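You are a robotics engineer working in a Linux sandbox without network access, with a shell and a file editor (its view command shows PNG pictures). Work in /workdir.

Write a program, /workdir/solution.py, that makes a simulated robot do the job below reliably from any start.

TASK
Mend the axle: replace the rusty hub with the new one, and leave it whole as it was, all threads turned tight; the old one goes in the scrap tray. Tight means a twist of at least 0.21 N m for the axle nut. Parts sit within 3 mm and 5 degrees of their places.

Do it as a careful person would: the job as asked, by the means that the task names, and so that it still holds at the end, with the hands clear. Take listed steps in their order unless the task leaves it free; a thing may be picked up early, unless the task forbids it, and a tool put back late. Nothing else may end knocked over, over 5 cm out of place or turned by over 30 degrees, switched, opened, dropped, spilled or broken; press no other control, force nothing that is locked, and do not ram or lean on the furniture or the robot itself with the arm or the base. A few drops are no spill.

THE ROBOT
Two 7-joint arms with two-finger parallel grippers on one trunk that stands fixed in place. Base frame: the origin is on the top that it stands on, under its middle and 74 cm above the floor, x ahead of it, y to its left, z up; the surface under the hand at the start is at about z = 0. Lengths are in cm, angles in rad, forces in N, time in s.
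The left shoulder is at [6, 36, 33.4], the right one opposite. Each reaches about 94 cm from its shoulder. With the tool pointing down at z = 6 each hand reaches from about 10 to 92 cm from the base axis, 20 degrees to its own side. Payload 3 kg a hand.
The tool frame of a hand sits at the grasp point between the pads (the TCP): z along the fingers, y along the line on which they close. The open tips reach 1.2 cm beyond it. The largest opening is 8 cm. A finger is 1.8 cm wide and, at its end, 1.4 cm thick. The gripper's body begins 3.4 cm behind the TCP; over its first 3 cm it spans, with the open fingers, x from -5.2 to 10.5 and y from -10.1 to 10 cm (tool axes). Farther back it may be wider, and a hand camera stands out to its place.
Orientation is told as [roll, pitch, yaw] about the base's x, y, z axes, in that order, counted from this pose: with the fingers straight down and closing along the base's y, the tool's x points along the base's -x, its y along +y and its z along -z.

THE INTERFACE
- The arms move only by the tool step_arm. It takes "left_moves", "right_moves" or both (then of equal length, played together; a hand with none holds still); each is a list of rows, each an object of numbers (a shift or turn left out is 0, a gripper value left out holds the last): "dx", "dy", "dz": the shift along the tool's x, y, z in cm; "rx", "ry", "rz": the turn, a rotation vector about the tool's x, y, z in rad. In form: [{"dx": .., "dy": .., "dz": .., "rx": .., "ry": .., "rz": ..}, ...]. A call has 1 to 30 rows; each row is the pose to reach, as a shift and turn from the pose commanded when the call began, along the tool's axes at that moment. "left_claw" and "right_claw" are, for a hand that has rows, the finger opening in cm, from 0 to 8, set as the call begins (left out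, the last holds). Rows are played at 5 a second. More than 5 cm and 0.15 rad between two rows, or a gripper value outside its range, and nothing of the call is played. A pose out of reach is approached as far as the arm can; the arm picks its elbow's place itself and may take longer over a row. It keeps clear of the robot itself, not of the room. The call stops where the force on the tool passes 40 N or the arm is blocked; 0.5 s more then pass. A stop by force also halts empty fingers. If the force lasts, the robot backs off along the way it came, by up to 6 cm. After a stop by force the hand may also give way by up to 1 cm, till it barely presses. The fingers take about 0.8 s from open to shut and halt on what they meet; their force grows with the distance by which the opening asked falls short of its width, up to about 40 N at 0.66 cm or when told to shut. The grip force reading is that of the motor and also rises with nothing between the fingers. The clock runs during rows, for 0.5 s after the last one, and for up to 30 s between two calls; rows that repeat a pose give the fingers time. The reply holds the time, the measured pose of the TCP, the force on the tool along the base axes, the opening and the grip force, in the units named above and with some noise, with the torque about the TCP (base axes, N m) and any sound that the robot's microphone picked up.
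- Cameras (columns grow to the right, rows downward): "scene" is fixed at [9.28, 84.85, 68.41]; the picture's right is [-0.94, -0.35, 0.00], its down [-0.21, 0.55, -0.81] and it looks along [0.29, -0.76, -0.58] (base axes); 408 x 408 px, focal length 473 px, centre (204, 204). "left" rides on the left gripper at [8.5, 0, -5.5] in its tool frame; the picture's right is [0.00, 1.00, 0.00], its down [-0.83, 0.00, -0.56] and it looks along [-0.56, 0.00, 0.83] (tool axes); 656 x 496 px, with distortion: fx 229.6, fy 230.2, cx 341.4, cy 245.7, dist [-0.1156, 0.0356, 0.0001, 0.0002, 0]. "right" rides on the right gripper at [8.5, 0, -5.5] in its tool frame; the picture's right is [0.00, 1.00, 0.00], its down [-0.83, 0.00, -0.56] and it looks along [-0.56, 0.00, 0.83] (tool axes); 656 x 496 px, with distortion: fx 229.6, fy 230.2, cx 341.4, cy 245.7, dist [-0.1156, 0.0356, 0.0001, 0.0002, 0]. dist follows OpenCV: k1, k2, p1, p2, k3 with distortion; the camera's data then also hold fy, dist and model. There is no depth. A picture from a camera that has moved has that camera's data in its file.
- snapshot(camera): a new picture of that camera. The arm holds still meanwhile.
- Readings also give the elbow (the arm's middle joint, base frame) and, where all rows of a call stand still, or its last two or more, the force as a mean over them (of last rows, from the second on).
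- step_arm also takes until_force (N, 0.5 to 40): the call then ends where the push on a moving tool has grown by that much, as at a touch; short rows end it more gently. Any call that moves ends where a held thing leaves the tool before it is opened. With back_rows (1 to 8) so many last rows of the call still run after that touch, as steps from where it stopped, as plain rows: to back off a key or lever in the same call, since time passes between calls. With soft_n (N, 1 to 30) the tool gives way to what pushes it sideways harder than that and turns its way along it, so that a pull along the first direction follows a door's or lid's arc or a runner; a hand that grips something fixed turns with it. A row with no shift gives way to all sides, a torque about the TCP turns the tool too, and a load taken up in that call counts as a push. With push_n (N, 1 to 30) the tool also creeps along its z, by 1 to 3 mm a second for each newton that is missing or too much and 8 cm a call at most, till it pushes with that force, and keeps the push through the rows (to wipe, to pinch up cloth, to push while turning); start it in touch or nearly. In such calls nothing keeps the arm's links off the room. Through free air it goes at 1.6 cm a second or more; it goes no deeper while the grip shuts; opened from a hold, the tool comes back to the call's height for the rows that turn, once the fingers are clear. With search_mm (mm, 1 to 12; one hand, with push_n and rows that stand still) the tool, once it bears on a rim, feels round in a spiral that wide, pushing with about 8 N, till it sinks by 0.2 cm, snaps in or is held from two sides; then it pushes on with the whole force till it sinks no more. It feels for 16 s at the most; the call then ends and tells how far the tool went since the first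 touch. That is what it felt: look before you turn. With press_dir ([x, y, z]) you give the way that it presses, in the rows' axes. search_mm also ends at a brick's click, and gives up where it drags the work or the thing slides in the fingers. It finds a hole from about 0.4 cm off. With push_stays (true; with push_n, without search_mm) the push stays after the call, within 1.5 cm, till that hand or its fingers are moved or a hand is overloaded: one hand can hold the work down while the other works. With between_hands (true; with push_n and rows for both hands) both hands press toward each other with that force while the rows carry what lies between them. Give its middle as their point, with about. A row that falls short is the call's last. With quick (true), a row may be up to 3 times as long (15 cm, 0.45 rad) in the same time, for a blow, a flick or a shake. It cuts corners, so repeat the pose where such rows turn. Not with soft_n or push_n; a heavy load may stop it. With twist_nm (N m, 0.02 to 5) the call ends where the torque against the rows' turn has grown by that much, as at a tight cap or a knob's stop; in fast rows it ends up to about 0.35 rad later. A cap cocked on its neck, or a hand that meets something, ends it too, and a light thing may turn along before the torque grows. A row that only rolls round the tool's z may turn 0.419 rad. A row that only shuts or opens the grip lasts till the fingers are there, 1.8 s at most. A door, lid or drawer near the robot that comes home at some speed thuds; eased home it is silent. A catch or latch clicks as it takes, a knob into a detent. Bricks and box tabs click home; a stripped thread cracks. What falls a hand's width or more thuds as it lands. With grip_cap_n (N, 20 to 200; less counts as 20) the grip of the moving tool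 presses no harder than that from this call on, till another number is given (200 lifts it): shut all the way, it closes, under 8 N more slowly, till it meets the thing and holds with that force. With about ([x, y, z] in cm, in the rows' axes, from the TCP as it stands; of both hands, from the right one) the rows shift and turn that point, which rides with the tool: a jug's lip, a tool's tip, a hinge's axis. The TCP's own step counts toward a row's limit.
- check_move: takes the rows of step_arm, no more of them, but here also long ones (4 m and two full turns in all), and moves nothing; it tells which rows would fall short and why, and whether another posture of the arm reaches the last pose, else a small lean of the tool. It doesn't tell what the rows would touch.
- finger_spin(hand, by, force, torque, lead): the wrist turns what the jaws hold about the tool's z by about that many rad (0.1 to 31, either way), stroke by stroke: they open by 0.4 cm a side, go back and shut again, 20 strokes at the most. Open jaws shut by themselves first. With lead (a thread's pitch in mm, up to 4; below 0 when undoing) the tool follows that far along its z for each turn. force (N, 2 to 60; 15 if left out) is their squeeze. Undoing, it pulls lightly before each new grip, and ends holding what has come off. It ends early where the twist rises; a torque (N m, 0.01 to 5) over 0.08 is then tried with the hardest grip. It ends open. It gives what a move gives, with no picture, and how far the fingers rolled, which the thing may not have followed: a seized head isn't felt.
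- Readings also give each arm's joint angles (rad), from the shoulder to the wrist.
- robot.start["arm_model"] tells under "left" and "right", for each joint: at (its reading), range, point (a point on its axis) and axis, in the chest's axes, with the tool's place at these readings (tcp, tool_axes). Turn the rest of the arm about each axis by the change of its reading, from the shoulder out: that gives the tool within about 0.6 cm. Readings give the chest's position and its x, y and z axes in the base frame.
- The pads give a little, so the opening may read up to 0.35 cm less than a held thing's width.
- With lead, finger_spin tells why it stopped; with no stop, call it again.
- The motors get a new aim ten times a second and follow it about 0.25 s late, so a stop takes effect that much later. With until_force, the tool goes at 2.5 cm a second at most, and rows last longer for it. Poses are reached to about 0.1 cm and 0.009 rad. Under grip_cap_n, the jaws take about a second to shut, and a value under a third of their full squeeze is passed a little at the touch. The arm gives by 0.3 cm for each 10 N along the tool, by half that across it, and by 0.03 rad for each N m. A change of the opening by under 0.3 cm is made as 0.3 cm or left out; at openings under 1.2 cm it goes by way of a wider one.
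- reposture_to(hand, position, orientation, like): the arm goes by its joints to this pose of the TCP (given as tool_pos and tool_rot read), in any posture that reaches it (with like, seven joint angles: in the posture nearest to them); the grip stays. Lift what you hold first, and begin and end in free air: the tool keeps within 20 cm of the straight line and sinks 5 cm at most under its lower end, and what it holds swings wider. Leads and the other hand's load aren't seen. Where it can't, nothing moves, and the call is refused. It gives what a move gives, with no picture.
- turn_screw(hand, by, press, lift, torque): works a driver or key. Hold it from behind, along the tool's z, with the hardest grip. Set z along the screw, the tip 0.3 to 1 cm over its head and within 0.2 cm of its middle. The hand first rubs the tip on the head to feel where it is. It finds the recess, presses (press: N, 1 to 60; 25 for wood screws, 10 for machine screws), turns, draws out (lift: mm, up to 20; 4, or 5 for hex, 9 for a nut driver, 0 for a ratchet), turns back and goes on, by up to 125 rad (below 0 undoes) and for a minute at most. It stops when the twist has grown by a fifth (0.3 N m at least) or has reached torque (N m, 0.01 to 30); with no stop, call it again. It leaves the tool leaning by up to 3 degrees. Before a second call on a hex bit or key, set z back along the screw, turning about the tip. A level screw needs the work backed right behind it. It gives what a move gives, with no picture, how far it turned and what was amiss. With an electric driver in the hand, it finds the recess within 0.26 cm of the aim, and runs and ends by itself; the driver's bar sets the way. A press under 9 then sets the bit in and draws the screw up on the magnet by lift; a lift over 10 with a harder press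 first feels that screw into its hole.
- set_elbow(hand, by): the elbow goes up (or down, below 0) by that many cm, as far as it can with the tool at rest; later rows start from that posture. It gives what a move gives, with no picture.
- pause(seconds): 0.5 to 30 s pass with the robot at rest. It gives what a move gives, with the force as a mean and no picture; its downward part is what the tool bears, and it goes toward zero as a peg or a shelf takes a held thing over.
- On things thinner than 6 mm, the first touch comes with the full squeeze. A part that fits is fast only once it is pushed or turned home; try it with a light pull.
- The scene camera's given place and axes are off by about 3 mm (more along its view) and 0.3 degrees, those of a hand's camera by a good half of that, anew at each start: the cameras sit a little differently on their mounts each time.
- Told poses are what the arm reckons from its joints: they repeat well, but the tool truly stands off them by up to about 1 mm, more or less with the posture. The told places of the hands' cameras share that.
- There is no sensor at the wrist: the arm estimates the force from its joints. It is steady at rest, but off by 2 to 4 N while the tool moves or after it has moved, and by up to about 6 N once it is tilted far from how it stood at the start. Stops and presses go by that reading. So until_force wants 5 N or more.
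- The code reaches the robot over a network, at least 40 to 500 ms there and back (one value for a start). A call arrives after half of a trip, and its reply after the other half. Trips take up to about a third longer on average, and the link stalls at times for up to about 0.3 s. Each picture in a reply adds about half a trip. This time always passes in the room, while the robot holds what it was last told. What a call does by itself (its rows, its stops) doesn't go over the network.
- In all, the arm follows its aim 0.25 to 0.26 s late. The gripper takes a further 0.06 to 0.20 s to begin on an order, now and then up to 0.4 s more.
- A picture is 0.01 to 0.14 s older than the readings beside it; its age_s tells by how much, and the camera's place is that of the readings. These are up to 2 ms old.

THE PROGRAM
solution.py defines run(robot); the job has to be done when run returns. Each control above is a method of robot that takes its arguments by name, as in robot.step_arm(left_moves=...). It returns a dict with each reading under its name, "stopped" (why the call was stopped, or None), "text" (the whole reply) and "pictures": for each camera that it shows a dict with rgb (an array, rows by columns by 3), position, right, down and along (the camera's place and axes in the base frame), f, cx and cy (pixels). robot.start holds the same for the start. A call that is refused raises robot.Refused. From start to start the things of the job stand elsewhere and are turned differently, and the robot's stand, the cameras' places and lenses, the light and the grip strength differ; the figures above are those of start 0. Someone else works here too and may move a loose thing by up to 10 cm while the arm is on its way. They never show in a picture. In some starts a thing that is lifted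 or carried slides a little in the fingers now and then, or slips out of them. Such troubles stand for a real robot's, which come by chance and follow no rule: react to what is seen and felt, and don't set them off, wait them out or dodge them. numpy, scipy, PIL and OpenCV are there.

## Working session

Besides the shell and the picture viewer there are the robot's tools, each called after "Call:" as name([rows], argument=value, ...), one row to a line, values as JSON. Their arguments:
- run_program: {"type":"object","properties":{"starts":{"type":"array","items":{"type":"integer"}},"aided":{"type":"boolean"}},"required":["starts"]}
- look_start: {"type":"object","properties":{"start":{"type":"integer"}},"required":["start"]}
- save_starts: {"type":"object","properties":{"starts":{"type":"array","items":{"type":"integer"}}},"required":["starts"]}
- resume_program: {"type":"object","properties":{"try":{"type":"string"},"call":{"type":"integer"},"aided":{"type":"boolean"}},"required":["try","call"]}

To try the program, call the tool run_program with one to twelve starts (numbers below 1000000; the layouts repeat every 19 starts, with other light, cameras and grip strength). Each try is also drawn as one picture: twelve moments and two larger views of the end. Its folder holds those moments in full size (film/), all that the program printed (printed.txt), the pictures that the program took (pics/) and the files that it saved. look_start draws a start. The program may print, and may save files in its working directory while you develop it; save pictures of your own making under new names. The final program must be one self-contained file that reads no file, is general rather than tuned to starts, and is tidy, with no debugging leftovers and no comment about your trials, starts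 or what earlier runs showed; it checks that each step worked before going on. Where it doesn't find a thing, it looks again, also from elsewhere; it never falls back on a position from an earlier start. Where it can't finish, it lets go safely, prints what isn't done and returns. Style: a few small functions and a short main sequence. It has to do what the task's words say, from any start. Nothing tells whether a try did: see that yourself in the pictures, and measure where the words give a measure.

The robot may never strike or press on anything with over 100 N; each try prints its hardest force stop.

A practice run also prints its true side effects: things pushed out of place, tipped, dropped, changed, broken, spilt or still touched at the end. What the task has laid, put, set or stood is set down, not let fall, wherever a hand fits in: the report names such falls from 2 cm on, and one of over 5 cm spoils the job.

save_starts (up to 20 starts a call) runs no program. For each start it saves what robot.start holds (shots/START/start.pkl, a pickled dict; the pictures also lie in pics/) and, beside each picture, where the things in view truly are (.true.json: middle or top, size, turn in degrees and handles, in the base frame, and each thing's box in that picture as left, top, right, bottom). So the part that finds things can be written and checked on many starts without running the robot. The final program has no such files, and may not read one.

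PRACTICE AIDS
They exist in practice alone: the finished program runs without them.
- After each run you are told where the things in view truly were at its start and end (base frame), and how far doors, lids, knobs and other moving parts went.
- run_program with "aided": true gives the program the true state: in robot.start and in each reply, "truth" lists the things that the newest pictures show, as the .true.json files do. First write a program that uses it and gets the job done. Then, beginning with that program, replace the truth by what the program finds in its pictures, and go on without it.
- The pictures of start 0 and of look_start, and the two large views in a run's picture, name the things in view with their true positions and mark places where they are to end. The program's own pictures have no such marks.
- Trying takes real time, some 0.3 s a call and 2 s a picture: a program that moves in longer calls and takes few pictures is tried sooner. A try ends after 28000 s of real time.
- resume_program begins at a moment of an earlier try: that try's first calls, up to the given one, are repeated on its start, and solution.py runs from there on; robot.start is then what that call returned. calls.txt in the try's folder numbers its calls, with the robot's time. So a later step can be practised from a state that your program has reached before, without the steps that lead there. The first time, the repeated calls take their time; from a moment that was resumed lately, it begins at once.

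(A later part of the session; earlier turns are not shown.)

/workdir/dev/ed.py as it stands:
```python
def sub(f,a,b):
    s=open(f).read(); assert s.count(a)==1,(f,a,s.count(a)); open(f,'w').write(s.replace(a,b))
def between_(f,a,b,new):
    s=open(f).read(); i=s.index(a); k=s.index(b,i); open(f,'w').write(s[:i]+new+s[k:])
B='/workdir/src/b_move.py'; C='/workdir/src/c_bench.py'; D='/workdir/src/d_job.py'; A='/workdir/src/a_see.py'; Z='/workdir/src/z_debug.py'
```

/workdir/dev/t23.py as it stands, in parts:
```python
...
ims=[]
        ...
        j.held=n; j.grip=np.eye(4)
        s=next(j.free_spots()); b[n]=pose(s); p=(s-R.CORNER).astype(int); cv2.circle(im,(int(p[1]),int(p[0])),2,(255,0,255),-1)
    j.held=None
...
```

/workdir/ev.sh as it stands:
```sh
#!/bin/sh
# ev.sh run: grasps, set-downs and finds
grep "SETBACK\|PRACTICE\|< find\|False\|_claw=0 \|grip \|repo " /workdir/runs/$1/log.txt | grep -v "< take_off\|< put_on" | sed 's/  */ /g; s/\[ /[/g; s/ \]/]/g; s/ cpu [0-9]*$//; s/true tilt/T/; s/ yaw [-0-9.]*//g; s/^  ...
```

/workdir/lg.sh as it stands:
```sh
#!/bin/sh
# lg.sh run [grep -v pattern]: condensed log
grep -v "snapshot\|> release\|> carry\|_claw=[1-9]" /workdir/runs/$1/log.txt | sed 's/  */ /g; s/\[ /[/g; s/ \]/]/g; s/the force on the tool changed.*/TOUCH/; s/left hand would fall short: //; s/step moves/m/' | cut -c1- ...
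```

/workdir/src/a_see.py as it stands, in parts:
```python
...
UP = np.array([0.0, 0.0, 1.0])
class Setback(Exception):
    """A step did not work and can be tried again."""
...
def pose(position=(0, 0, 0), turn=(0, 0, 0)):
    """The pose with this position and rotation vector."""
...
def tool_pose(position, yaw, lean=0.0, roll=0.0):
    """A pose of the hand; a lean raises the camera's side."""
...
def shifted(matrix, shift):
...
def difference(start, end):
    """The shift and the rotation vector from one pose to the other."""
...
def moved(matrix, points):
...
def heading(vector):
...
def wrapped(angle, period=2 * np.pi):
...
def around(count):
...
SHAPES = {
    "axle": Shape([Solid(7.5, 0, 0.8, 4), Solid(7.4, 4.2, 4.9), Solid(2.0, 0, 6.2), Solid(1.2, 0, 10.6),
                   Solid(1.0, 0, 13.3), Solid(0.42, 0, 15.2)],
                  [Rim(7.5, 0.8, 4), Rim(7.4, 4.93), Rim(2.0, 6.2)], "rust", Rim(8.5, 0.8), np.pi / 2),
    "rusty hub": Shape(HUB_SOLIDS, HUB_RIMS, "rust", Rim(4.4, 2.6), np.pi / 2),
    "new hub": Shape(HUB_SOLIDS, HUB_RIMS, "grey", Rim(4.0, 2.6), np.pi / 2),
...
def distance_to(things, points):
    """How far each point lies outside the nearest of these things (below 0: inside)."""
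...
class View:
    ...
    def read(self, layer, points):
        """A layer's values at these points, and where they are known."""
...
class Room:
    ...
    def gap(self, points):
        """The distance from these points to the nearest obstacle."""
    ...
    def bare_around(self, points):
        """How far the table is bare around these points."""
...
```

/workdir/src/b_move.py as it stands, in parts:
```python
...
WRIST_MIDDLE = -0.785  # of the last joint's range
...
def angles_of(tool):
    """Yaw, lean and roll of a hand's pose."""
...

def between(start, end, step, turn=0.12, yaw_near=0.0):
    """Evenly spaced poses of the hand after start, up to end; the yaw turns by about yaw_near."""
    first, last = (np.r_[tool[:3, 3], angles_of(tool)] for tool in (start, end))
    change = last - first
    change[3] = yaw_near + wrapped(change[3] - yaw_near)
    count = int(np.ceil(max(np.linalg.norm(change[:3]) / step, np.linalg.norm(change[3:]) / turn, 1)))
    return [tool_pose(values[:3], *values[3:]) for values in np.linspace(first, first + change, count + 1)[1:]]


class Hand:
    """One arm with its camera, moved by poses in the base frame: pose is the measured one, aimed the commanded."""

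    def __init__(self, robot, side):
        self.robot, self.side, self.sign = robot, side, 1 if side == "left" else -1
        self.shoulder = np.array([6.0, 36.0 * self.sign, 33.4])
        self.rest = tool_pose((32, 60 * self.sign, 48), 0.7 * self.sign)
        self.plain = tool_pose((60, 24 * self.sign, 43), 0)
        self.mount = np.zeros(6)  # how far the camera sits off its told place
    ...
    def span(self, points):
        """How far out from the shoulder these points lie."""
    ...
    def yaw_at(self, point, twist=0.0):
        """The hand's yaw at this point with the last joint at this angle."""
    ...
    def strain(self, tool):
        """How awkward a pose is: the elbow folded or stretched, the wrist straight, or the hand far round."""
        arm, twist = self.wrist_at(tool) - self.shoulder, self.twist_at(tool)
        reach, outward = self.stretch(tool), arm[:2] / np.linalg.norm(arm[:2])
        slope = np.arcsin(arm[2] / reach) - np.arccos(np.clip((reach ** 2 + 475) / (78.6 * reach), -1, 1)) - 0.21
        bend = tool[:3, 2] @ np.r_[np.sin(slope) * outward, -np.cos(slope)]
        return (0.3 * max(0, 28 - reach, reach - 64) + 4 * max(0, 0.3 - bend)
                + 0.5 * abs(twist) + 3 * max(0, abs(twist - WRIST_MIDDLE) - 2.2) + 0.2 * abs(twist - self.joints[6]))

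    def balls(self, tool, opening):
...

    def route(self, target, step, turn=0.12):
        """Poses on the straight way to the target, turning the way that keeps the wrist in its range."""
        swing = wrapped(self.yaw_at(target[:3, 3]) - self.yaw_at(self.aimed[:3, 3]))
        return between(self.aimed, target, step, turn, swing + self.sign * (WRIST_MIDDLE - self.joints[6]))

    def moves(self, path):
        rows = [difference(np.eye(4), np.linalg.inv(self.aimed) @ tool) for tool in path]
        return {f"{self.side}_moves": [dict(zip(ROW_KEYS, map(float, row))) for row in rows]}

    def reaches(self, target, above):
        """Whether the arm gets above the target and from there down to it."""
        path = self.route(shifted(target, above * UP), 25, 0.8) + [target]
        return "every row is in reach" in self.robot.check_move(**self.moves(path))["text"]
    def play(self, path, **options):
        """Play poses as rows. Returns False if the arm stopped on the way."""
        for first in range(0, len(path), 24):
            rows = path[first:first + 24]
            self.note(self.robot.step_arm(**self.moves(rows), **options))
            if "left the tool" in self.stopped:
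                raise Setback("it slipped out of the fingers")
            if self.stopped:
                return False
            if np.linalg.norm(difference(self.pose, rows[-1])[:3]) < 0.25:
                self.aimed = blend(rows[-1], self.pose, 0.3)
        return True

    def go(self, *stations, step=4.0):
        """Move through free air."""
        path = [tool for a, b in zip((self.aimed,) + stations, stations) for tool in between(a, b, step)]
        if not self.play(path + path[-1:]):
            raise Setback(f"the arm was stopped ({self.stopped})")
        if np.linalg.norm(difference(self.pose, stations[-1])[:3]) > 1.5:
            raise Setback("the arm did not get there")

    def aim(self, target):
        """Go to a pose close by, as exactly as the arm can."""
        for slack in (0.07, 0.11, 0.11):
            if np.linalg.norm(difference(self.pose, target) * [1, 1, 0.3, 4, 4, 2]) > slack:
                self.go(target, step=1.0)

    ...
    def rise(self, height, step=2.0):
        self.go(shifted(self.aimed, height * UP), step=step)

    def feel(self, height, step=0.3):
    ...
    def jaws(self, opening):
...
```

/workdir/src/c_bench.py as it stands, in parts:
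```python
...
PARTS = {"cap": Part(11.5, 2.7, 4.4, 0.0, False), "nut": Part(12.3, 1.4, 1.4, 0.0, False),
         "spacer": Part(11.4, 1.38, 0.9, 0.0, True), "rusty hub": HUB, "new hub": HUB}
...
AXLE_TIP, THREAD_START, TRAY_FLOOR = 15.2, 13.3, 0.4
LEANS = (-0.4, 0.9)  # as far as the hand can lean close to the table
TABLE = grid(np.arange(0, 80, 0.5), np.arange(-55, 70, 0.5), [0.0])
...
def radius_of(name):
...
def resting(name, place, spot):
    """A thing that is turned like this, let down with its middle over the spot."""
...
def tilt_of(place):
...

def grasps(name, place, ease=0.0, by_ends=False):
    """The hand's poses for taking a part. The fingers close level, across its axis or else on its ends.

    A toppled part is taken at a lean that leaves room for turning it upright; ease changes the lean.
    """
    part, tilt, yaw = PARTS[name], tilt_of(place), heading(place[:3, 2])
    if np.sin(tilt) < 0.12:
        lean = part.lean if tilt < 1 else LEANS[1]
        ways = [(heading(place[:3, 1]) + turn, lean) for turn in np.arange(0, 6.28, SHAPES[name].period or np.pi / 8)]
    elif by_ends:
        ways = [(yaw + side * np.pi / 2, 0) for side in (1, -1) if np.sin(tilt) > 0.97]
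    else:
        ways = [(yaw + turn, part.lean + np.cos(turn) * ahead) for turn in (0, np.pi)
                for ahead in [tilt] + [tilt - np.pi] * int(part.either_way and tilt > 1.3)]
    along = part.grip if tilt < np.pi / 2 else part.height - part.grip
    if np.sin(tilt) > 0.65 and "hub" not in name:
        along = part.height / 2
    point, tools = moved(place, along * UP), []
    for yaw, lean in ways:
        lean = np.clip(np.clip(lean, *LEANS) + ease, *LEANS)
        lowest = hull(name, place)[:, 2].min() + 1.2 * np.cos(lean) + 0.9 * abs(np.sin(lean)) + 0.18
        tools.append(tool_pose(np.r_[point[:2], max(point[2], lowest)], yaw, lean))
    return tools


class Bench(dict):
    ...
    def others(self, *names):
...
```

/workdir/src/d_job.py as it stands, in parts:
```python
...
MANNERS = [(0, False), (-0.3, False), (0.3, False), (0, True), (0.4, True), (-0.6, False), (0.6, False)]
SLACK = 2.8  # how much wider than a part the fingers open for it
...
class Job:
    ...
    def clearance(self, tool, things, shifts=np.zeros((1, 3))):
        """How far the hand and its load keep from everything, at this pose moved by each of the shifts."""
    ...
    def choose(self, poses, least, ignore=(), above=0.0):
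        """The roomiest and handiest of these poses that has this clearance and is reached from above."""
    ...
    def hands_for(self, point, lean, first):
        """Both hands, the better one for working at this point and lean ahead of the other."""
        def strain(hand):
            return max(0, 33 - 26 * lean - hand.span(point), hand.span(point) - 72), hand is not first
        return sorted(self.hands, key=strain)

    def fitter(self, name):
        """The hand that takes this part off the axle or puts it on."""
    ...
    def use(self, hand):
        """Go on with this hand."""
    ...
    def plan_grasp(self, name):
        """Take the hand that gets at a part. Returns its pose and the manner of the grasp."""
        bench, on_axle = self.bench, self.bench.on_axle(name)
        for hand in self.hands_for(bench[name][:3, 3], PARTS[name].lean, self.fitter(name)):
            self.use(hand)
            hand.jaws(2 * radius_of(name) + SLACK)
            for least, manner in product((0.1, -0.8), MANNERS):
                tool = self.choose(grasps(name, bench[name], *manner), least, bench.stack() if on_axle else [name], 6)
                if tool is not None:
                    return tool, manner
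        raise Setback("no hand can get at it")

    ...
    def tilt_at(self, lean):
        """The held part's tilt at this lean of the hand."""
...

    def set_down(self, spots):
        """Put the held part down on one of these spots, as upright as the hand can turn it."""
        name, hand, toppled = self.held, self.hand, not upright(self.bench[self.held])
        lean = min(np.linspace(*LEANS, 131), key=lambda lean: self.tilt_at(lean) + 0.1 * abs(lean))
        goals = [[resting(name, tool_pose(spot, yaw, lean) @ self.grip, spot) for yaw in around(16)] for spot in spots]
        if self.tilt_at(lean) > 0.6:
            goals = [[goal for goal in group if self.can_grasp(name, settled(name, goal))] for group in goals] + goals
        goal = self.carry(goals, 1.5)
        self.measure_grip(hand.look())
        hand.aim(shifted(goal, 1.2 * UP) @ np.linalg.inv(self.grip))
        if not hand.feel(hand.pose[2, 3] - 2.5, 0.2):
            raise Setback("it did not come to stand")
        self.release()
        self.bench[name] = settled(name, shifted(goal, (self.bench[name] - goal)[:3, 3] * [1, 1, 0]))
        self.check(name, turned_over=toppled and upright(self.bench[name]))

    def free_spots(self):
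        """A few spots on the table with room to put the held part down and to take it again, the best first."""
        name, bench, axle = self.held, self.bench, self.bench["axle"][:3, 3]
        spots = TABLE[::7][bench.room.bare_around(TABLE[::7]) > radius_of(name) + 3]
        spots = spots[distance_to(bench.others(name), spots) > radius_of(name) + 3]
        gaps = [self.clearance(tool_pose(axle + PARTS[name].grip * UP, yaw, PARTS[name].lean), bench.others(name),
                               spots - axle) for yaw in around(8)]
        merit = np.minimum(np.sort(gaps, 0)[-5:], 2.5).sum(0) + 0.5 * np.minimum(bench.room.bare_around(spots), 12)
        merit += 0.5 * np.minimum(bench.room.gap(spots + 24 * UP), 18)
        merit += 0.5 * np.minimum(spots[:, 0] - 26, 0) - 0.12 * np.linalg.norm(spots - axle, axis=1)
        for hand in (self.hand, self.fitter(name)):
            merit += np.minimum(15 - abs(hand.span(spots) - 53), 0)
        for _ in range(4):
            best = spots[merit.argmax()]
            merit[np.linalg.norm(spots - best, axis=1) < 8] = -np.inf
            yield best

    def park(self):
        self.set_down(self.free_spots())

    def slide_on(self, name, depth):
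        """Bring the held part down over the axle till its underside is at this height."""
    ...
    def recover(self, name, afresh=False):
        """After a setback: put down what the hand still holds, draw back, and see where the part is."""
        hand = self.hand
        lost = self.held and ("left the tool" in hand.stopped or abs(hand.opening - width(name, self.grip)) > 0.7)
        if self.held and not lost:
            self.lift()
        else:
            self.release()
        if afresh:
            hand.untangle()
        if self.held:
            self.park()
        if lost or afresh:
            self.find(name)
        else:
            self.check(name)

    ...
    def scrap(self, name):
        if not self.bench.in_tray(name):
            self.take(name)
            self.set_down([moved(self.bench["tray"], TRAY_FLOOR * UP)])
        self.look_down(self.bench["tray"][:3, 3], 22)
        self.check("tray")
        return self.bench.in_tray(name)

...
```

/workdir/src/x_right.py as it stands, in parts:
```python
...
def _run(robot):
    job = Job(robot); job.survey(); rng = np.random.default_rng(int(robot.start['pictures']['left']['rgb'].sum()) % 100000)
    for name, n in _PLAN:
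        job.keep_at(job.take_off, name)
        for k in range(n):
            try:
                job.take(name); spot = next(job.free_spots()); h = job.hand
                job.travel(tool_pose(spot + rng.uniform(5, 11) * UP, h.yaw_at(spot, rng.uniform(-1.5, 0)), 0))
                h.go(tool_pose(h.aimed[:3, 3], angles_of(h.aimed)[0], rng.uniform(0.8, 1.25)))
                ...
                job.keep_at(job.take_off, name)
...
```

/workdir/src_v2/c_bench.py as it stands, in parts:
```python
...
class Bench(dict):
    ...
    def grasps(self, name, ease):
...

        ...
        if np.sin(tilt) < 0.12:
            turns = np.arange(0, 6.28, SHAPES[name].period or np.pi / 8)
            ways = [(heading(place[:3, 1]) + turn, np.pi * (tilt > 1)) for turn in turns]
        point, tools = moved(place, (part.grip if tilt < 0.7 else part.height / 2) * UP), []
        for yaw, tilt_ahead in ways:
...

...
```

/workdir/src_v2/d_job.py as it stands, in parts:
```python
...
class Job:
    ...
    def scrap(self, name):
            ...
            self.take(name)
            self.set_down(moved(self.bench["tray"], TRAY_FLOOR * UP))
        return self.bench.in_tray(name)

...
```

```bash
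cd /workdir && ./lg.sh 035_start3 200 | tail -16; echo; ./lg.sh 035_start7 200 | awk '/SETBACK/{n++} n<3' | tail -30; echo; ./lg.sh 035_start6 200 | grep -n -B9 -A2 SETBACK | head -70
```

```text
 50 76.2 m=12 force=8 [23.58 -8.02 2.64] [-0.01 0.01 -0.99] F [1. 0. 0.] op 7.45 
 51 76.2 measure cap True m=0.69 at [23.56 -8.03 2.1] yaw -11 tilt 0 ERR [0.06 0.07 -0.1] true tilt 0 yaw -101.0
 52 78.3 m=1 _claw=0 [23.59 -8.01 2.65] [-0.01 0.01 -0.99] F [1. 0. 0.] op 4.54 
 53 79.3 m=2 [23.58 -7.99 4.16] [-0.01 0.01 -0.99] F [0. 0. -1.] op 4.54 
 54 83.7 m=15 [23.53 -8. 9.17] [-0. 0. -2.66] F [-0. -0. -1.] op 4.54 q [0.4 0.4 0.8 2.5 -0.6 0.5 -1.1] 
 55 86.1 m=9 [23.46 -8.05 9.27] [0. 0.95 -2.65] F [1. 3. -1.] op 4.54 
 55 86.1 PRACTICE DROP cap [23.46 -8.05 9.27]
 57 88.9 m=5 [23.46 -8.04 13.18] [0. 0.5 -2.66] F [1. 1. -1.] op 7.05 
 57 88.9 > find cap 
 60 93.5 m=14 [24.35 -10.36 25.99] [0. 0.6 -1.19] F [-1. 1. -1.] op 7.99 q [0.7 0.3 0.5 1.8 -0.1 1.6 0.1] 
 63 100.0 m=17 [3.3 -11.89 18.11] [-0. 0. -0.27] F [1. 0. 1.] op 7.99 q [0.1 0.5 1.5 2.4 -0.7 0.8 1.8] 
 64 101.0 set_ by=20 [3.31 -11.89 18.08] [-0. 0. -0.27] F [1. 1. 1.] op 7.99 q [0.1 0.5 1.5 2.4 -0.7 0.8 1.8] 
 67 102.3 m=8 [3.33 -11.91 23.2] [-0. 0. -0.27] F [0. 1. 0.] op 7.99 left hand out of reach, approached as far as the arm can: ro 
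 67 102.3 SETBACK the arm did not get there
 68 103.2 m=3 [3.34 -11.9 23.29] [-0. 0. -0.27] F [1. 1. 1.] op 7.99 left hand out of reach, approached as far as the arm can: ro 
 68 103.2 END cpu 14.692440368

 92 152.9 > find cap 
 95 158.0 m=13 [21.24 -8.27 26.06] [0. 0.6 -1.24] F [-0. -2. -2.] op 7.98 q [0.5 0.3 0.8 1.9 -0.2 1.6 0.2] 
 98 162.5 m=12 [15.45 -11.64 11.99] [-0. 0. -0.1] F [-0. 0. -1.] op 7.98 
 99 163.8 m=3 force=8 [15.48 -11.65 11.52] [-0. 0. -0.1] F [-2. -0. -1.] op 7.98 
102 169.1 m=18 [21.15 -8.36 11.46] [0. 0. -2.] F [-1. -1. 1.] op 7.98 q [0.3 0.3 0.9 2.5 -0.5 0.5 -0.4] 
105 173.1 m=13 [23.42 -13.05 11.47] [-0. 0. 2.88] F [-1. 0. -1.] op 7.98 q [0.2 0.6 1. 2.3 -0.8 0.7 -1.6] 
106 174.7 set_ by=20 [23.33 -12.99 11.43] [-0. -0. 2.89] F [-1. 0. -1.] op 7.98 q [0.6 0.3 0.6 2.3 -0.3 0.6 -1.9] 
107 174.7 refines [19.5 -12. 0.] 0.61/0 0.57/180 0.21/90 0.18/90 0.23/90 0.61/8 0.53/14 0.55/10 => 0.70 [19.63 -11.71 2.23] 3
107 174.7 < find cap None at [19.63 -11.71 2.23] yaw -0 tilt 180 ERR [0.03 -0.01 0.03] true tilt 180 yaw -158.0 cpu 25
107 174.7 < take_off cap False at [19.63 -11.71 2.23] yaw -0 tilt 180 ERR [0.03 -0.01 0.03] true tilt 180 yaw -158.0 cpu 25
107 174.7 > take_off cap 
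107 174.7 > take cap at [19.63 -11.71 2.23] yaw -0 tilt 180 ERR [0.03 -0.01 0.03] true tilt 180 yaw -158.0
110 182.3 m=12 [20.37 -11.96 17.33] [0.01 0.73 -2.86] F [-2. -0. -2.] op 7.49 left hand out of reach, approached as far as the arm can: ro 
111 187.6 m=23 force=8 [20.32 -11.9 7.5] [0.01 0.73 -2.86] F [-2. -1. -0.] op 7.49 q [1.2 0.5 0.3 2.2 -1.1 1. -0.5] 
112 187.6 measure cap True m=0.82 at [19.52 -11.65 1.89] yaw -0 tilt 180 ERR [-0.08 0.05 -0.31] true tilt 180 yaw -158.0
113 189.5 m=3 [19.52 -11.65 7.21] [-0.01 0.9 -2.75] F [-2. -1. -2.] op 7.49 
114 192.6 m=12 force=8 [19.51 -11.57 2.27] [-0.01 0.9 -2.75] F [-3. -3. -2.] op 7.49 
115 192.6 measure cap True m=0.78 at [19.6 -11.69 2.15] yaw -0 tilt 180 ERR [-0. 0.01 -0.05] true tilt 180 yaw -158.0
116 194.2 m=2 [19.57 -11.63 2.57] [-0.01 0.9 -2.75] F [-2. -2. -2.] op 7.49 
117 196.0 m=1 _claw=0 [19.59 -11.61 2.56] [-0. 0.9 -2.75] F [-4. -2. -2.] op 4.65 
118 197.2 m=2 [19.64 -11.69 4.1] [-0. 0.9 -2.75] F [-3. -3. -2.] op 4.65 
118 197.2 > set_down cap 
120 199.8 m=19 [19.59 -11.66 12.52] [-0. 0.9 -2.75] F [-2. -2. -2.] op 4.65 q [1.2 0.4 0.3 2.2 -1. 1.3 -0.5] left hand out of reach, approached as far as the arm can: ro 
120 199.8 SETBACK the arm did not get there
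120 199.8 > recover cap 
121 200.8 m=2 [19.58 -11.67 12.49] [-0. 0.9 -2.75] F [-2. -2. -2.] op 4.65 left hand out of reach, approached as far as the arm can: ro 
121 200.8 SETBACK the arm did not get there
121 200.8 > recover cap 
122 201.7 m=2 [19.58 -11.67 12.5] [-0. 0.9 -2.75] F [-2. -2. -2.] op 4.65 left hand out of reach, approached as far as the arm can: ro 
123 202.6 m=9 [19.58 -11.67 12.5] [-0. 0.9 -2.75] F [-2. -2. -2.] op 4.65 left hand out of reach, approached as far as the arm can: ro 

105-152 255.8 stepR moves=24 [56.63 -13.49 8.32] [-0. 0.01 0.58] F [0. -0. 1.] op 6.7 q [-0.2 0.5 0.6 2.2 -0.5 0.6 0.2] 
106-153 256.9 stepR moves=2 [57.44 -12.38 8.02] [0. -0.01 0.68] F [0. -2. 1.] op 6.7 
107-154 258.3 set_R by=20 [57.44 -12.34 8.01] [0. -0.01 0.68] F [1. -1. 1.] op 6.7 q [0.2 0.5 0.2 2.2 -0.2 0.5 -0.1] 
108-155 258.3 measure cap True m=0.29 at [57.77 -11.92 2.55] yaw 39 tilt 90 ERR [0.47 0.28 0.15] true tilt 90 yaw -138.0
109-156 259.7 stepR moves=2 [57.77 -11.88 8.07] [0. 0. 0.68] F [1. -1. 0.] op 6.7 
110-157 263.1 stepR moves=14 force=8 [57.73 -11.92 2.55] [0. 0. 0.68] F [-1. -1. 1.] op 6.7 q [0.3 0.6 0.1 2.1 -0.2 0.4 -0.1] 
111-158 263.1 measure cap True m=0.52 at [57.27 -12.4 2.42] yaw -140 tilt 90 ERR [-0.03 -0.2 0.02] true tilt 90 yaw -138.0
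112-159 264.6 stepR moves=2 [57.27 -12.32 2.43] [0. 0. 0.7] F [-0. -2. -0.] op 6.7 
113-160 265.8 stepR moves=1 _claw=0 [57.26 -12.3 2.45] [-0. 0.01 0.7] F [0. -1. 1.] op 2.89 
114:160 265.8 SETBACK the fingers did not get hold of it
115-160 265.8 > recover cap 
116-162 268.4 stepR moves=4 [57.19 -12.37 7.94] [-0. 0. 0.7] F [0. -1. -0.] op 4.49 
--
339-416 852.6 m=5 [37.49 58.63 2.55] [0.01 0.9 1.38] F [2. -1. 3.] op 3.35 
340-417 854.3 set_ by=20 [37.56 58.62 2.65] [0.01 0.9 1.38] F [1. -1. 2.] op 3.35 q [2. -0.6 -2.8 2.2 0.3 1.2 0.4] 
341-418 854.3 grip nut True e=0.96 change [0.03 0.04 0.05 0.01 0.01 0.] at [37.5 58.43 2.54] yaw -101 tilt 15 ERR [-0. 0.13 0.04] true tilt 16 yaw 140.0
342-419 855.7 m=2 [37.49 58.7 2.3] [-0. 0.89 1.36] F [1. -1. 4.] op 3.35 
343-420 857.7 m=14 force=8 [37.54 58.74 1.44] [-0. 0.89 1.37] F [3. 0. 4.] op 3.35 q [1.8 -0.7 -2.7 2.2 0.1 1.1 0.4] TOUCH
344-422 860.0 m=3 [37.49 58.65 5.42] [-0. 0.89 1.37] F [0. 1. 3.] op 4.95 
345-422 860.0 > check nut 
346-422 860.0 > find nut 
347-425 862.9 m=11 [37.09 57.53 17.53] [0.01 0.93 1.36] F [1. 2. 5.] op 8.0 the arm was blocked; the commanded pose is now the measured 
348:425 862.9 SETBACK the arm was stopped (stopped in row 5 (left hand): the arm was blocked; the commanded pose is now the measured one)
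349-425 862.9 > recover nut 
350-426 864.0 m=2 [36.96 57.33 17.81] [0.01 0.94 1.36] F [1. -0. 4.] op 8.0 
351-426 864.0 > check nut 
352-426 864.0 > find nut 
353-428 865.1 m=8 [36.87 57.15 18.13] [0.01 0.95 1.36] F [1. 0. 4.] op 8.0 the arm was blocked; the commanded pose is now the measured 
354:428 865.1 SETBACK the arm was stopped (stopped in row 2 (left hand): the arm was blocked; the commanded pose is now the measured one)
355-428 865.1 > recover nut 
356-429 866.1 m=2 [36.79 56.89 18.5] [0.02 0.96 1.37] F [1. 2. 4.] op 8.0 
357-429 866.1 > check nut 
358-429 866.1 > find nut 
359-431 867.2 m=8 [36.72 56.68 18.9] [0.02 0.96 1.36] F [1. 1. 4.] op 8.0 the arm was blocked (hand on something outside); the command
360:431 867.2 SETBACK the arm was stopped (stopped in row 2 (left hand): the arm was blocked (hand on something outside); the commanded pose is now the measured one)
361-431 867.2 > recover nut 
362-432 868.2 m=2 [36.58 56.45 19.24] [0.02 0.97 1.36] F [1. 1. 4.] op 8.0 
363-432 868.2 > check nut 
364-432 868.2 > find nut 
365-434 869.3 m=7 [36.51 56.21 19.69] [0.03 0.98 1.36] F [1. 1. 4.] op 8.0 the arm was blocked (hand on something outside); the command
366:434 869.3 SETBACK the arm was stopped (stopped in row 2 (left hand): the arm was blocked (hand on something outside); the commanded pose is now the measured one)
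367-434 869.3 > recover nut 
368-435 870.3 m=2 [36.42 55.97 20.13] [0.03 0.99 1.36] F [2. 1. 4.] op 8.0 
369-436 871.2 m=7 [36.4 55.85 20.46] [0.03 0.99 1.36] F [2. 0. 3.] op 8.0 the arm was blocked; the commanded pose is now the measured 
370:436 871.2 SETBACK the arm was stopped (stopped in row 2 (left hand): the arm was blocked; the commanded pose is now the measured one)
371-436 871.2 > recover nut 
372-437 872.2 m=2 [36.41 55.8 20.86] [0.03 0.99 1.36] F [2. -0. 2.] op 8.0 
373-438 873.4 m=7 [36.34 55.86 24.97] [0.03 0.98 1.36] F [2. 0. 3.] op 8.0 the arm was blocked; the commanded pose is now the measured 
374:438 873.4 SETBACK the arm was stopped (stopped in row 3 (left hand): the arm was blocked; the commanded pose is now the measured one)
375-438 873.4 > recover nut 
376-439 874.4 m=2 [36.34 55.85 25.49] [0.03 0.98 1.36] F [2. 1. 3.] op 8.0 
```

```bash
cd /workdir && cat runs/035_start4/printed.txt; ./ev.sh 035_start4 130 | head -40; ./lg.sh 035_start4 200 | grep "check: NO" | head -8
```

```text
cap: it is no longer there
cap 0 from 180 to 0 395s
cap: it is no longer there
cap 1 FAILED it did not work in several tries
35 GRASP [35.03 4.01 14.1] [0. -0. -0.78] op 4.52 
40 grip cap True e=0.85 at [46.44 -11.05 3.76] tilt 3 ERR [0.04 -0.05 0.06] T 0
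53 GRASP [46.5 -10.95 2.69] [-0. 0. -1.38] op 4.54 
56 PRACTICE DROP cap [46.5 -11.05 9.86]
72 < find cap [42.85 -17.91 2.36] tilt 180 ERR [-0.05 -0.01 0.16] T 180
84 GRASP [42.8 -17.91 2.58] [-0. 0.3 -2.75] op 4.57 
88 grip cap True e=0.91 at [46.54 -10.94 4.52] tilt 141 ERR [-0.06 -0.04 0.02] T 140
93 measure cap False m=0.04 at [46.55 -11.03 2.14] tilt 180 ERR [1.15 2.27 -0.06] T 180
106 < find cap [45.47 -13.37 2.22] tilt 180 ERR [0.07 -0.07 0.02] T 180
115 GRASP [45.46 -13.3 2.47] [-0. 0.6 -0.39] op 4.66 
120 grip cap True e=0.84 at [46.52 -11. 4.64] tilt 123 ERR [-0.08 0. 0.04] T 123
125 measure cap False m=0.01 at [46.55 -10.98 2.35] tilt 90 ERR [2.45 1.72 0.15] T 180
138 < find cap [44.14 -12.7 2.24] tilt 180 ERR [0.04 0. 0.04] T 180
146 GRASP [44.13 -12.64 2.48] [-0. 0.6 0.] op 4.69 
151 grip cap True e=0.85 at [46.45 -10.95 4.59] tilt 123 ERR [-0.05 0.05 -0.01] T 123
156 measure cap False m=0.01 at [46.54 -10.98 2.33] tilt 90 ERR [2.74 2.62 0.13] T 180
169 < find cap [43.83 -13.64 2.24] tilt 180 ERR [0.03 -0.04 0.04] T 180
178 GRASP [43.77 -13.62 2.86] [-0. 0.6 -0.01] op 4.61 
182 grip cap True e=0.81 at [46.4 -10.92 4.56] tilt 122 ERR [0.1 0.08 0.16] T 123
187 measure cap False m=0.00 at [46.54 -11.04 2.33] tilt 90 ERR [2.64 2.56 0.13] T 180
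200 < find cap [43.96 -13.63 2.26] tilt 180 ERR [0.06 -0.03 0.06] T 180
208 GRASP [43.94 -13.54 2.46] [0. 0.6 0.01] op 4.57 
213 grip cap True e=0.80 at [46.47 -10.96 4.57] tilt 123 ERR [-0.03 0.04 0.07] T 123
218 measure cap False m=0.00 at [46.54 -11. 2.33] tilt 90 ERR [3.04 1.4 0.13] T 180
231 < find cap [43.49 -12.4 2.37] tilt 180 ERR [-0.01 0. 0.17] T 180
239 GRASP [43.55 -12.47 2.48] [0. 0.6 -0.] op 4.62 
243 grip cap True e=0.82 at [46.4 -10.9 4.62] tilt 122 ERR [0. -0. 0.02] T 122
248 measure cap False m=0.00 at [46.6 -11.02 2.33] tilt 90 ERR [3.4 1.48 0.13] T 180
261 < find cap [43.27 -12.49 2.23] tilt 180 ERR [0.07 0.01 0.03] T 180
270 GRASP [43.28 -12.42 2.61] [0.01 0.6 0.] op 4.66 
275 grip cap True e=0.83 at [46.48 -11.01 4.62] tilt 122 ERR [-0.02 -0.01 0.02] T 122
280 measure cap False m=0.17 at [46.53 -11. 2.33] tilt 90 ERR [-1.77 -0.2 0.03] T 89
293 < find cap [48.38 -10.76 2.35] tilt 90 ERR [0.08 0.04 0.05] T 89
297 measure cap False m=0.28 at [48.38 -10.76 2.35] tilt 90 ERR [0.08 0.04 0.05] T 89
297 SETBACK it is no longer there
309 GRASP [48.67 -10.64 2.37] [0. 0.9 -2.7] op 4.59 
313 grip cap False e=0.14 at [46.52 -11.02 4.17] tilt 16 ERR [0.12 0.08 -0.33] T 16
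330 < find cap [48. -10.74 2.15] tilt 0 ERR [-0. 0.06 -0.05] T 0
338 GRASP [47.98 -10.76 2.66] [0.01 -0. -0.79] op 4.69 
341 PRACTICE DROP cap [46.52 -10.97 11.04]
 74 116.2 check: NO row 5, 6 (row 5: joint 2, 7 at its end (1 is at the shoulder); short by 0.1 cm and 0.785 rad; another 
 75 116.2 check: NO row 5, 6 (row 5: joint 2, 7 at its end (1 is at the shoulder); short by 0.1 cm and 0.401 rad; another 
 76 116.2 check: NO row 5, 6 (row 5: joint 2, 7 at its end (1 is at the shoulder); short by 0.1 cm and 0.698 rad; another 
302 450.6 check: NO row 5, 6 (row 5: joint 7 at its end (1 is at the shoulder); short by 0.0 cm and 0.419 rad; another pos
624 923.8 check: NO row 5, 6 (row 5: joint 2, 7 at its end (1 is at the shoulder); short by 0.1 cm and 0.873 rad; another 
625 923.8 check: NO row 5, 6 (row 5: joint 2, 7 at its end (1 is at the shoulder); short by 0.2 cm and 0.489 rad; another 
626 923.8 check: NO row 5, 6, 7 (row 5: joint 2, 7 at its end (1 is at the shoulder); short by 0.2 cm and 0.768 rad; anoth
```

```bash
cd /workdir && cat > dev/e40.py <<'EOF'
exec(open('/workdir/dev/ed.py').read())
between_(B,'def between(start','class Hand:','''def spaced(first, change, step, turn, scale=1):
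    """Three coordinates and three angles at even steps after the first ones, till they have changed by this much."""
    count = max(np.linalg.norm(change[:3] * scale) / step, np.linalg.norm(change[3:]) / turn, 1)
    return np.linspace(first, first + change, int(np.ceil(count)) + 1)[1:]


def between(start, end, step):
    """Poses of the hand on the straight way after start, up to end."""
    first, last = (np.r_[tool[:3, 3], angles_of(tool)] for tool in (start, end))
    change = np.r_[(last - first)[:3], wrapped(last - first)[3:]]
    return [tool_pose(values[:3], *values[3:]) for values in spaced(first, change, step, 0.12)]


''')
between_(B,'    def route(self','    def moves(self','''    def route(self, target, step, turn=0.12):
        """Poses on an arc round the shoulder, up to the target; the hand turns the way that the wrist can."""
        first, last = (np.r_[self.span(tool[:3, 3]), self.yaw_at(tool[:3, 3]), tool[2, 3], angles_of(tool)]
                       for tool in (self.aimed, target))
        change = last - first
        change[1] = wrapped(change[1])
        halfway = change[1] + self.sign * (WRIST_MIDDLE - self.joints[6])
        change[3] = halfway + wrapped(change[3] - halfway)
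        return [tool_pose(np.r_[self.shoulder[:2] + span * np.array([np.cos(swing), np.sin(swing)]), z], *angles)
                for span, swing, z, *angles in spaced(first, change, step, turn, [1, max(first[0], last[0]), 1])]

''')
sub(B,'''            rows = path[first:first + 24]
''','''            rows = between(self.aimed, path[first], 4.5) + path[first + 1:first + 24]
''')
between_(B,'    def go(self','    def aim(self','''    def go(self, *stations, step=4.0, slack=1.5):
        """Move through free air."""
        path = [tool for a, b in zip((self.aimed,) + stations, stations) for tool in between(a, b, step)]
        if not self.play(path + path[-1:]):
            raise Setback(f"the arm was stopped ({self.stopped})")
        if np.linalg.norm(difference(self.pose, stations[-1])[:3]) > slack:
            raise Setback("the arm did not get there")

''')
sub(B,'''        self.go(shifted(self.aimed, height * UP), step=step)
''','''        """Go straight up by this much, or as far as the arm reaches."""
        self.go(shifted(self.aimed, height * UP), step=step, slack=np.inf)
''')
sub(B,'''        """How awkward a pose is: the elbow folded or stretched, the wrist straight, or the hand far round."""
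''','''        """How awkward a pose is.

        The elbow may be folded or stretched, the wrist straight, the arm close to the trunk, or the hand far round.
        """
''')
sub(B,'''+ 4 * max(0, 0.3 - bend)
''','''+ 4 * max(0, 0.3 - bend)
                + 25 * max(0, -1.25 - self.sign * heading(arm))
''')
sub(D,'''            return max(0, 33 - 26 * lean - hand.span(point), hand.span(point) - 72), hand is not first
''','''            across_trunk = (22 - point[0]) * (hand.sign * point[1] < 0)
            return max(0, 33 - 26 * lean - hand.span(point), hand.span(point) - 72, across_trunk), hand is not first
''')
between_(D,'''        for hand in self.hands_for(bench[name][:3, 3], PARTS[name].lean, self.fitter(name)):''','''                tool = self.choose(grasps(name''','''        hands = self.hands_for(bench[name][:3, 3], lean_for(name, bench[name]), self.fitter(name))
        ways = list(product((0.1, -0.8), MANNERS))
        for allowed, hand in product((ways[:1], ways), hands):
            self.use(hand)
            hand.jaws(2 * radius_of(name) + SLACK)
            for least, manner in allowed:
''')
sub(C,'''def grasps(name''','''def lean_for(name, place):
    """How far the hand has to be able to lean at a part that is turned like this."""
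    return PARTS[name].lean if tilt_of(place) < 0.6 else LEANS[1]


def grasps(name''')
sub(C,'''        lean = part.lean if tilt < 1 else LEANS[1]
        ways = [(heading(place[:3, 1]) + turn, lean) for turn in np.arange(0, 6.28, SHAPES[name].period or np.pi / 8)]
''','''        turns = np.arange(0, 6.28, SHAPES[name].period or np.pi / 8)
        ways = [(heading(place[:3, 1]) + turn, lean_for(name, place)) for turn in turns]
''')
between_(D,'    def free_spots(self','        for _ in range(4):','''    def free_spots(self, lean):
        """A few spots on the table with room to put the held part down and take it at this lean, the best first."""
        name, bench, axle = self.held, self.bench, self.bench["axle"][:3, 3]
        spots = TABLE[::7][bench.room.bare_around(TABLE[::7]) > radius_of(name) + 3]
        spots = spots[distance_to(bench.others(name), spots) > radius_of(name) + 3]
        gaps = [self.clearance(tool_pose(axle + PARTS[name].grip * UP, yaw, lean), bench.others(name), spots - axle)
                for yaw in around(8)]
        merit = np.minimum(np.sort(gaps, 0)[-5:], 2.5).sum(0) + 0.5 * np.minimum(bench.room.bare_around(spots), 12)
        merit += 0.5 * np.minimum(bench.room.gap(spots + 24 * UP), 18)
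        merit += 0.8 * np.minimum(spots[:, 0] - 26, 0) - 0.12 * np.linalg.norm(spots - axle, axis=1)
        for hand in (self.hand, self.fitter(name)):
            merit += np.clip(hand.span(spots), None, 38) - np.clip(hand.span(spots), 68 - 14 * lean, None)
''')
sub(D,'''    def park(self):
        self.set_down(self.free_spots())

''','')
sub(D,'''    def set_down(self, spots):
        """Put the held part down on one of these spots, as upright as the hand can turn it."""
''','''    def set_down(self, *spots):
        """Put the held part down on one of these spots, or else on a free one, as upright as the hand can turn it."""
''')
sub(D,'''        goals = [[resting(name, tool_pose(spot, yaw, lean)''','''        spots = spots or self.free_spots(lean_for(name, pose(turn=(self.tilt_at(lean), 0, 0))))
        goals = [[resting(name, tool_pose(spot, yaw, lean)''')
s=open(D).read().replace('self.park()','self.set_down()').replace('self.set_down([moved(self.bench["tray"], TRAY_FLOOR * UP)])','self.set_down(moved(self.bench["tray"], TRAY_FLOOR * UP))'); open(D,'w').write(s)
sub('/workdir/src/x_right.py','next(job.free_spots())','next(job.free_spots(0.5))')
sub('/workdir/dev/t23.py','j.free_spots()','j.free_spots(float(__import__("os").environ.get("LEAN",0)))')
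EOF
python3 dev/e40.py && ./mk.sh src/z_debug.py src/x_right.py && LEAN=0.9 python3 dev/t23.py 035_start0 035_start1 035_start2 035_start3 035_start4 035_start5 035_start6 035_start7 035_start8 035_start9 035_start10 035_start11 >/dev/null; grep -n "between(" src/*.py
```

```text
1348 solution.py
src/b_move.py:20:def between(start, end, step):
src/b_move.py:123:            rows = between(self.aimed, path[first], 4.5) + path[first + 1:first + 24]
src/b_move.py:135:        path = [tool for a, b in zip((self.aimed,) + stations, stations) for tool in between(a, b, step)]
src/b_move.py:170:        path = between(self.aimed, shifted(self.aimed, (height - self.aimed[2, 3]) * UP), step)
```

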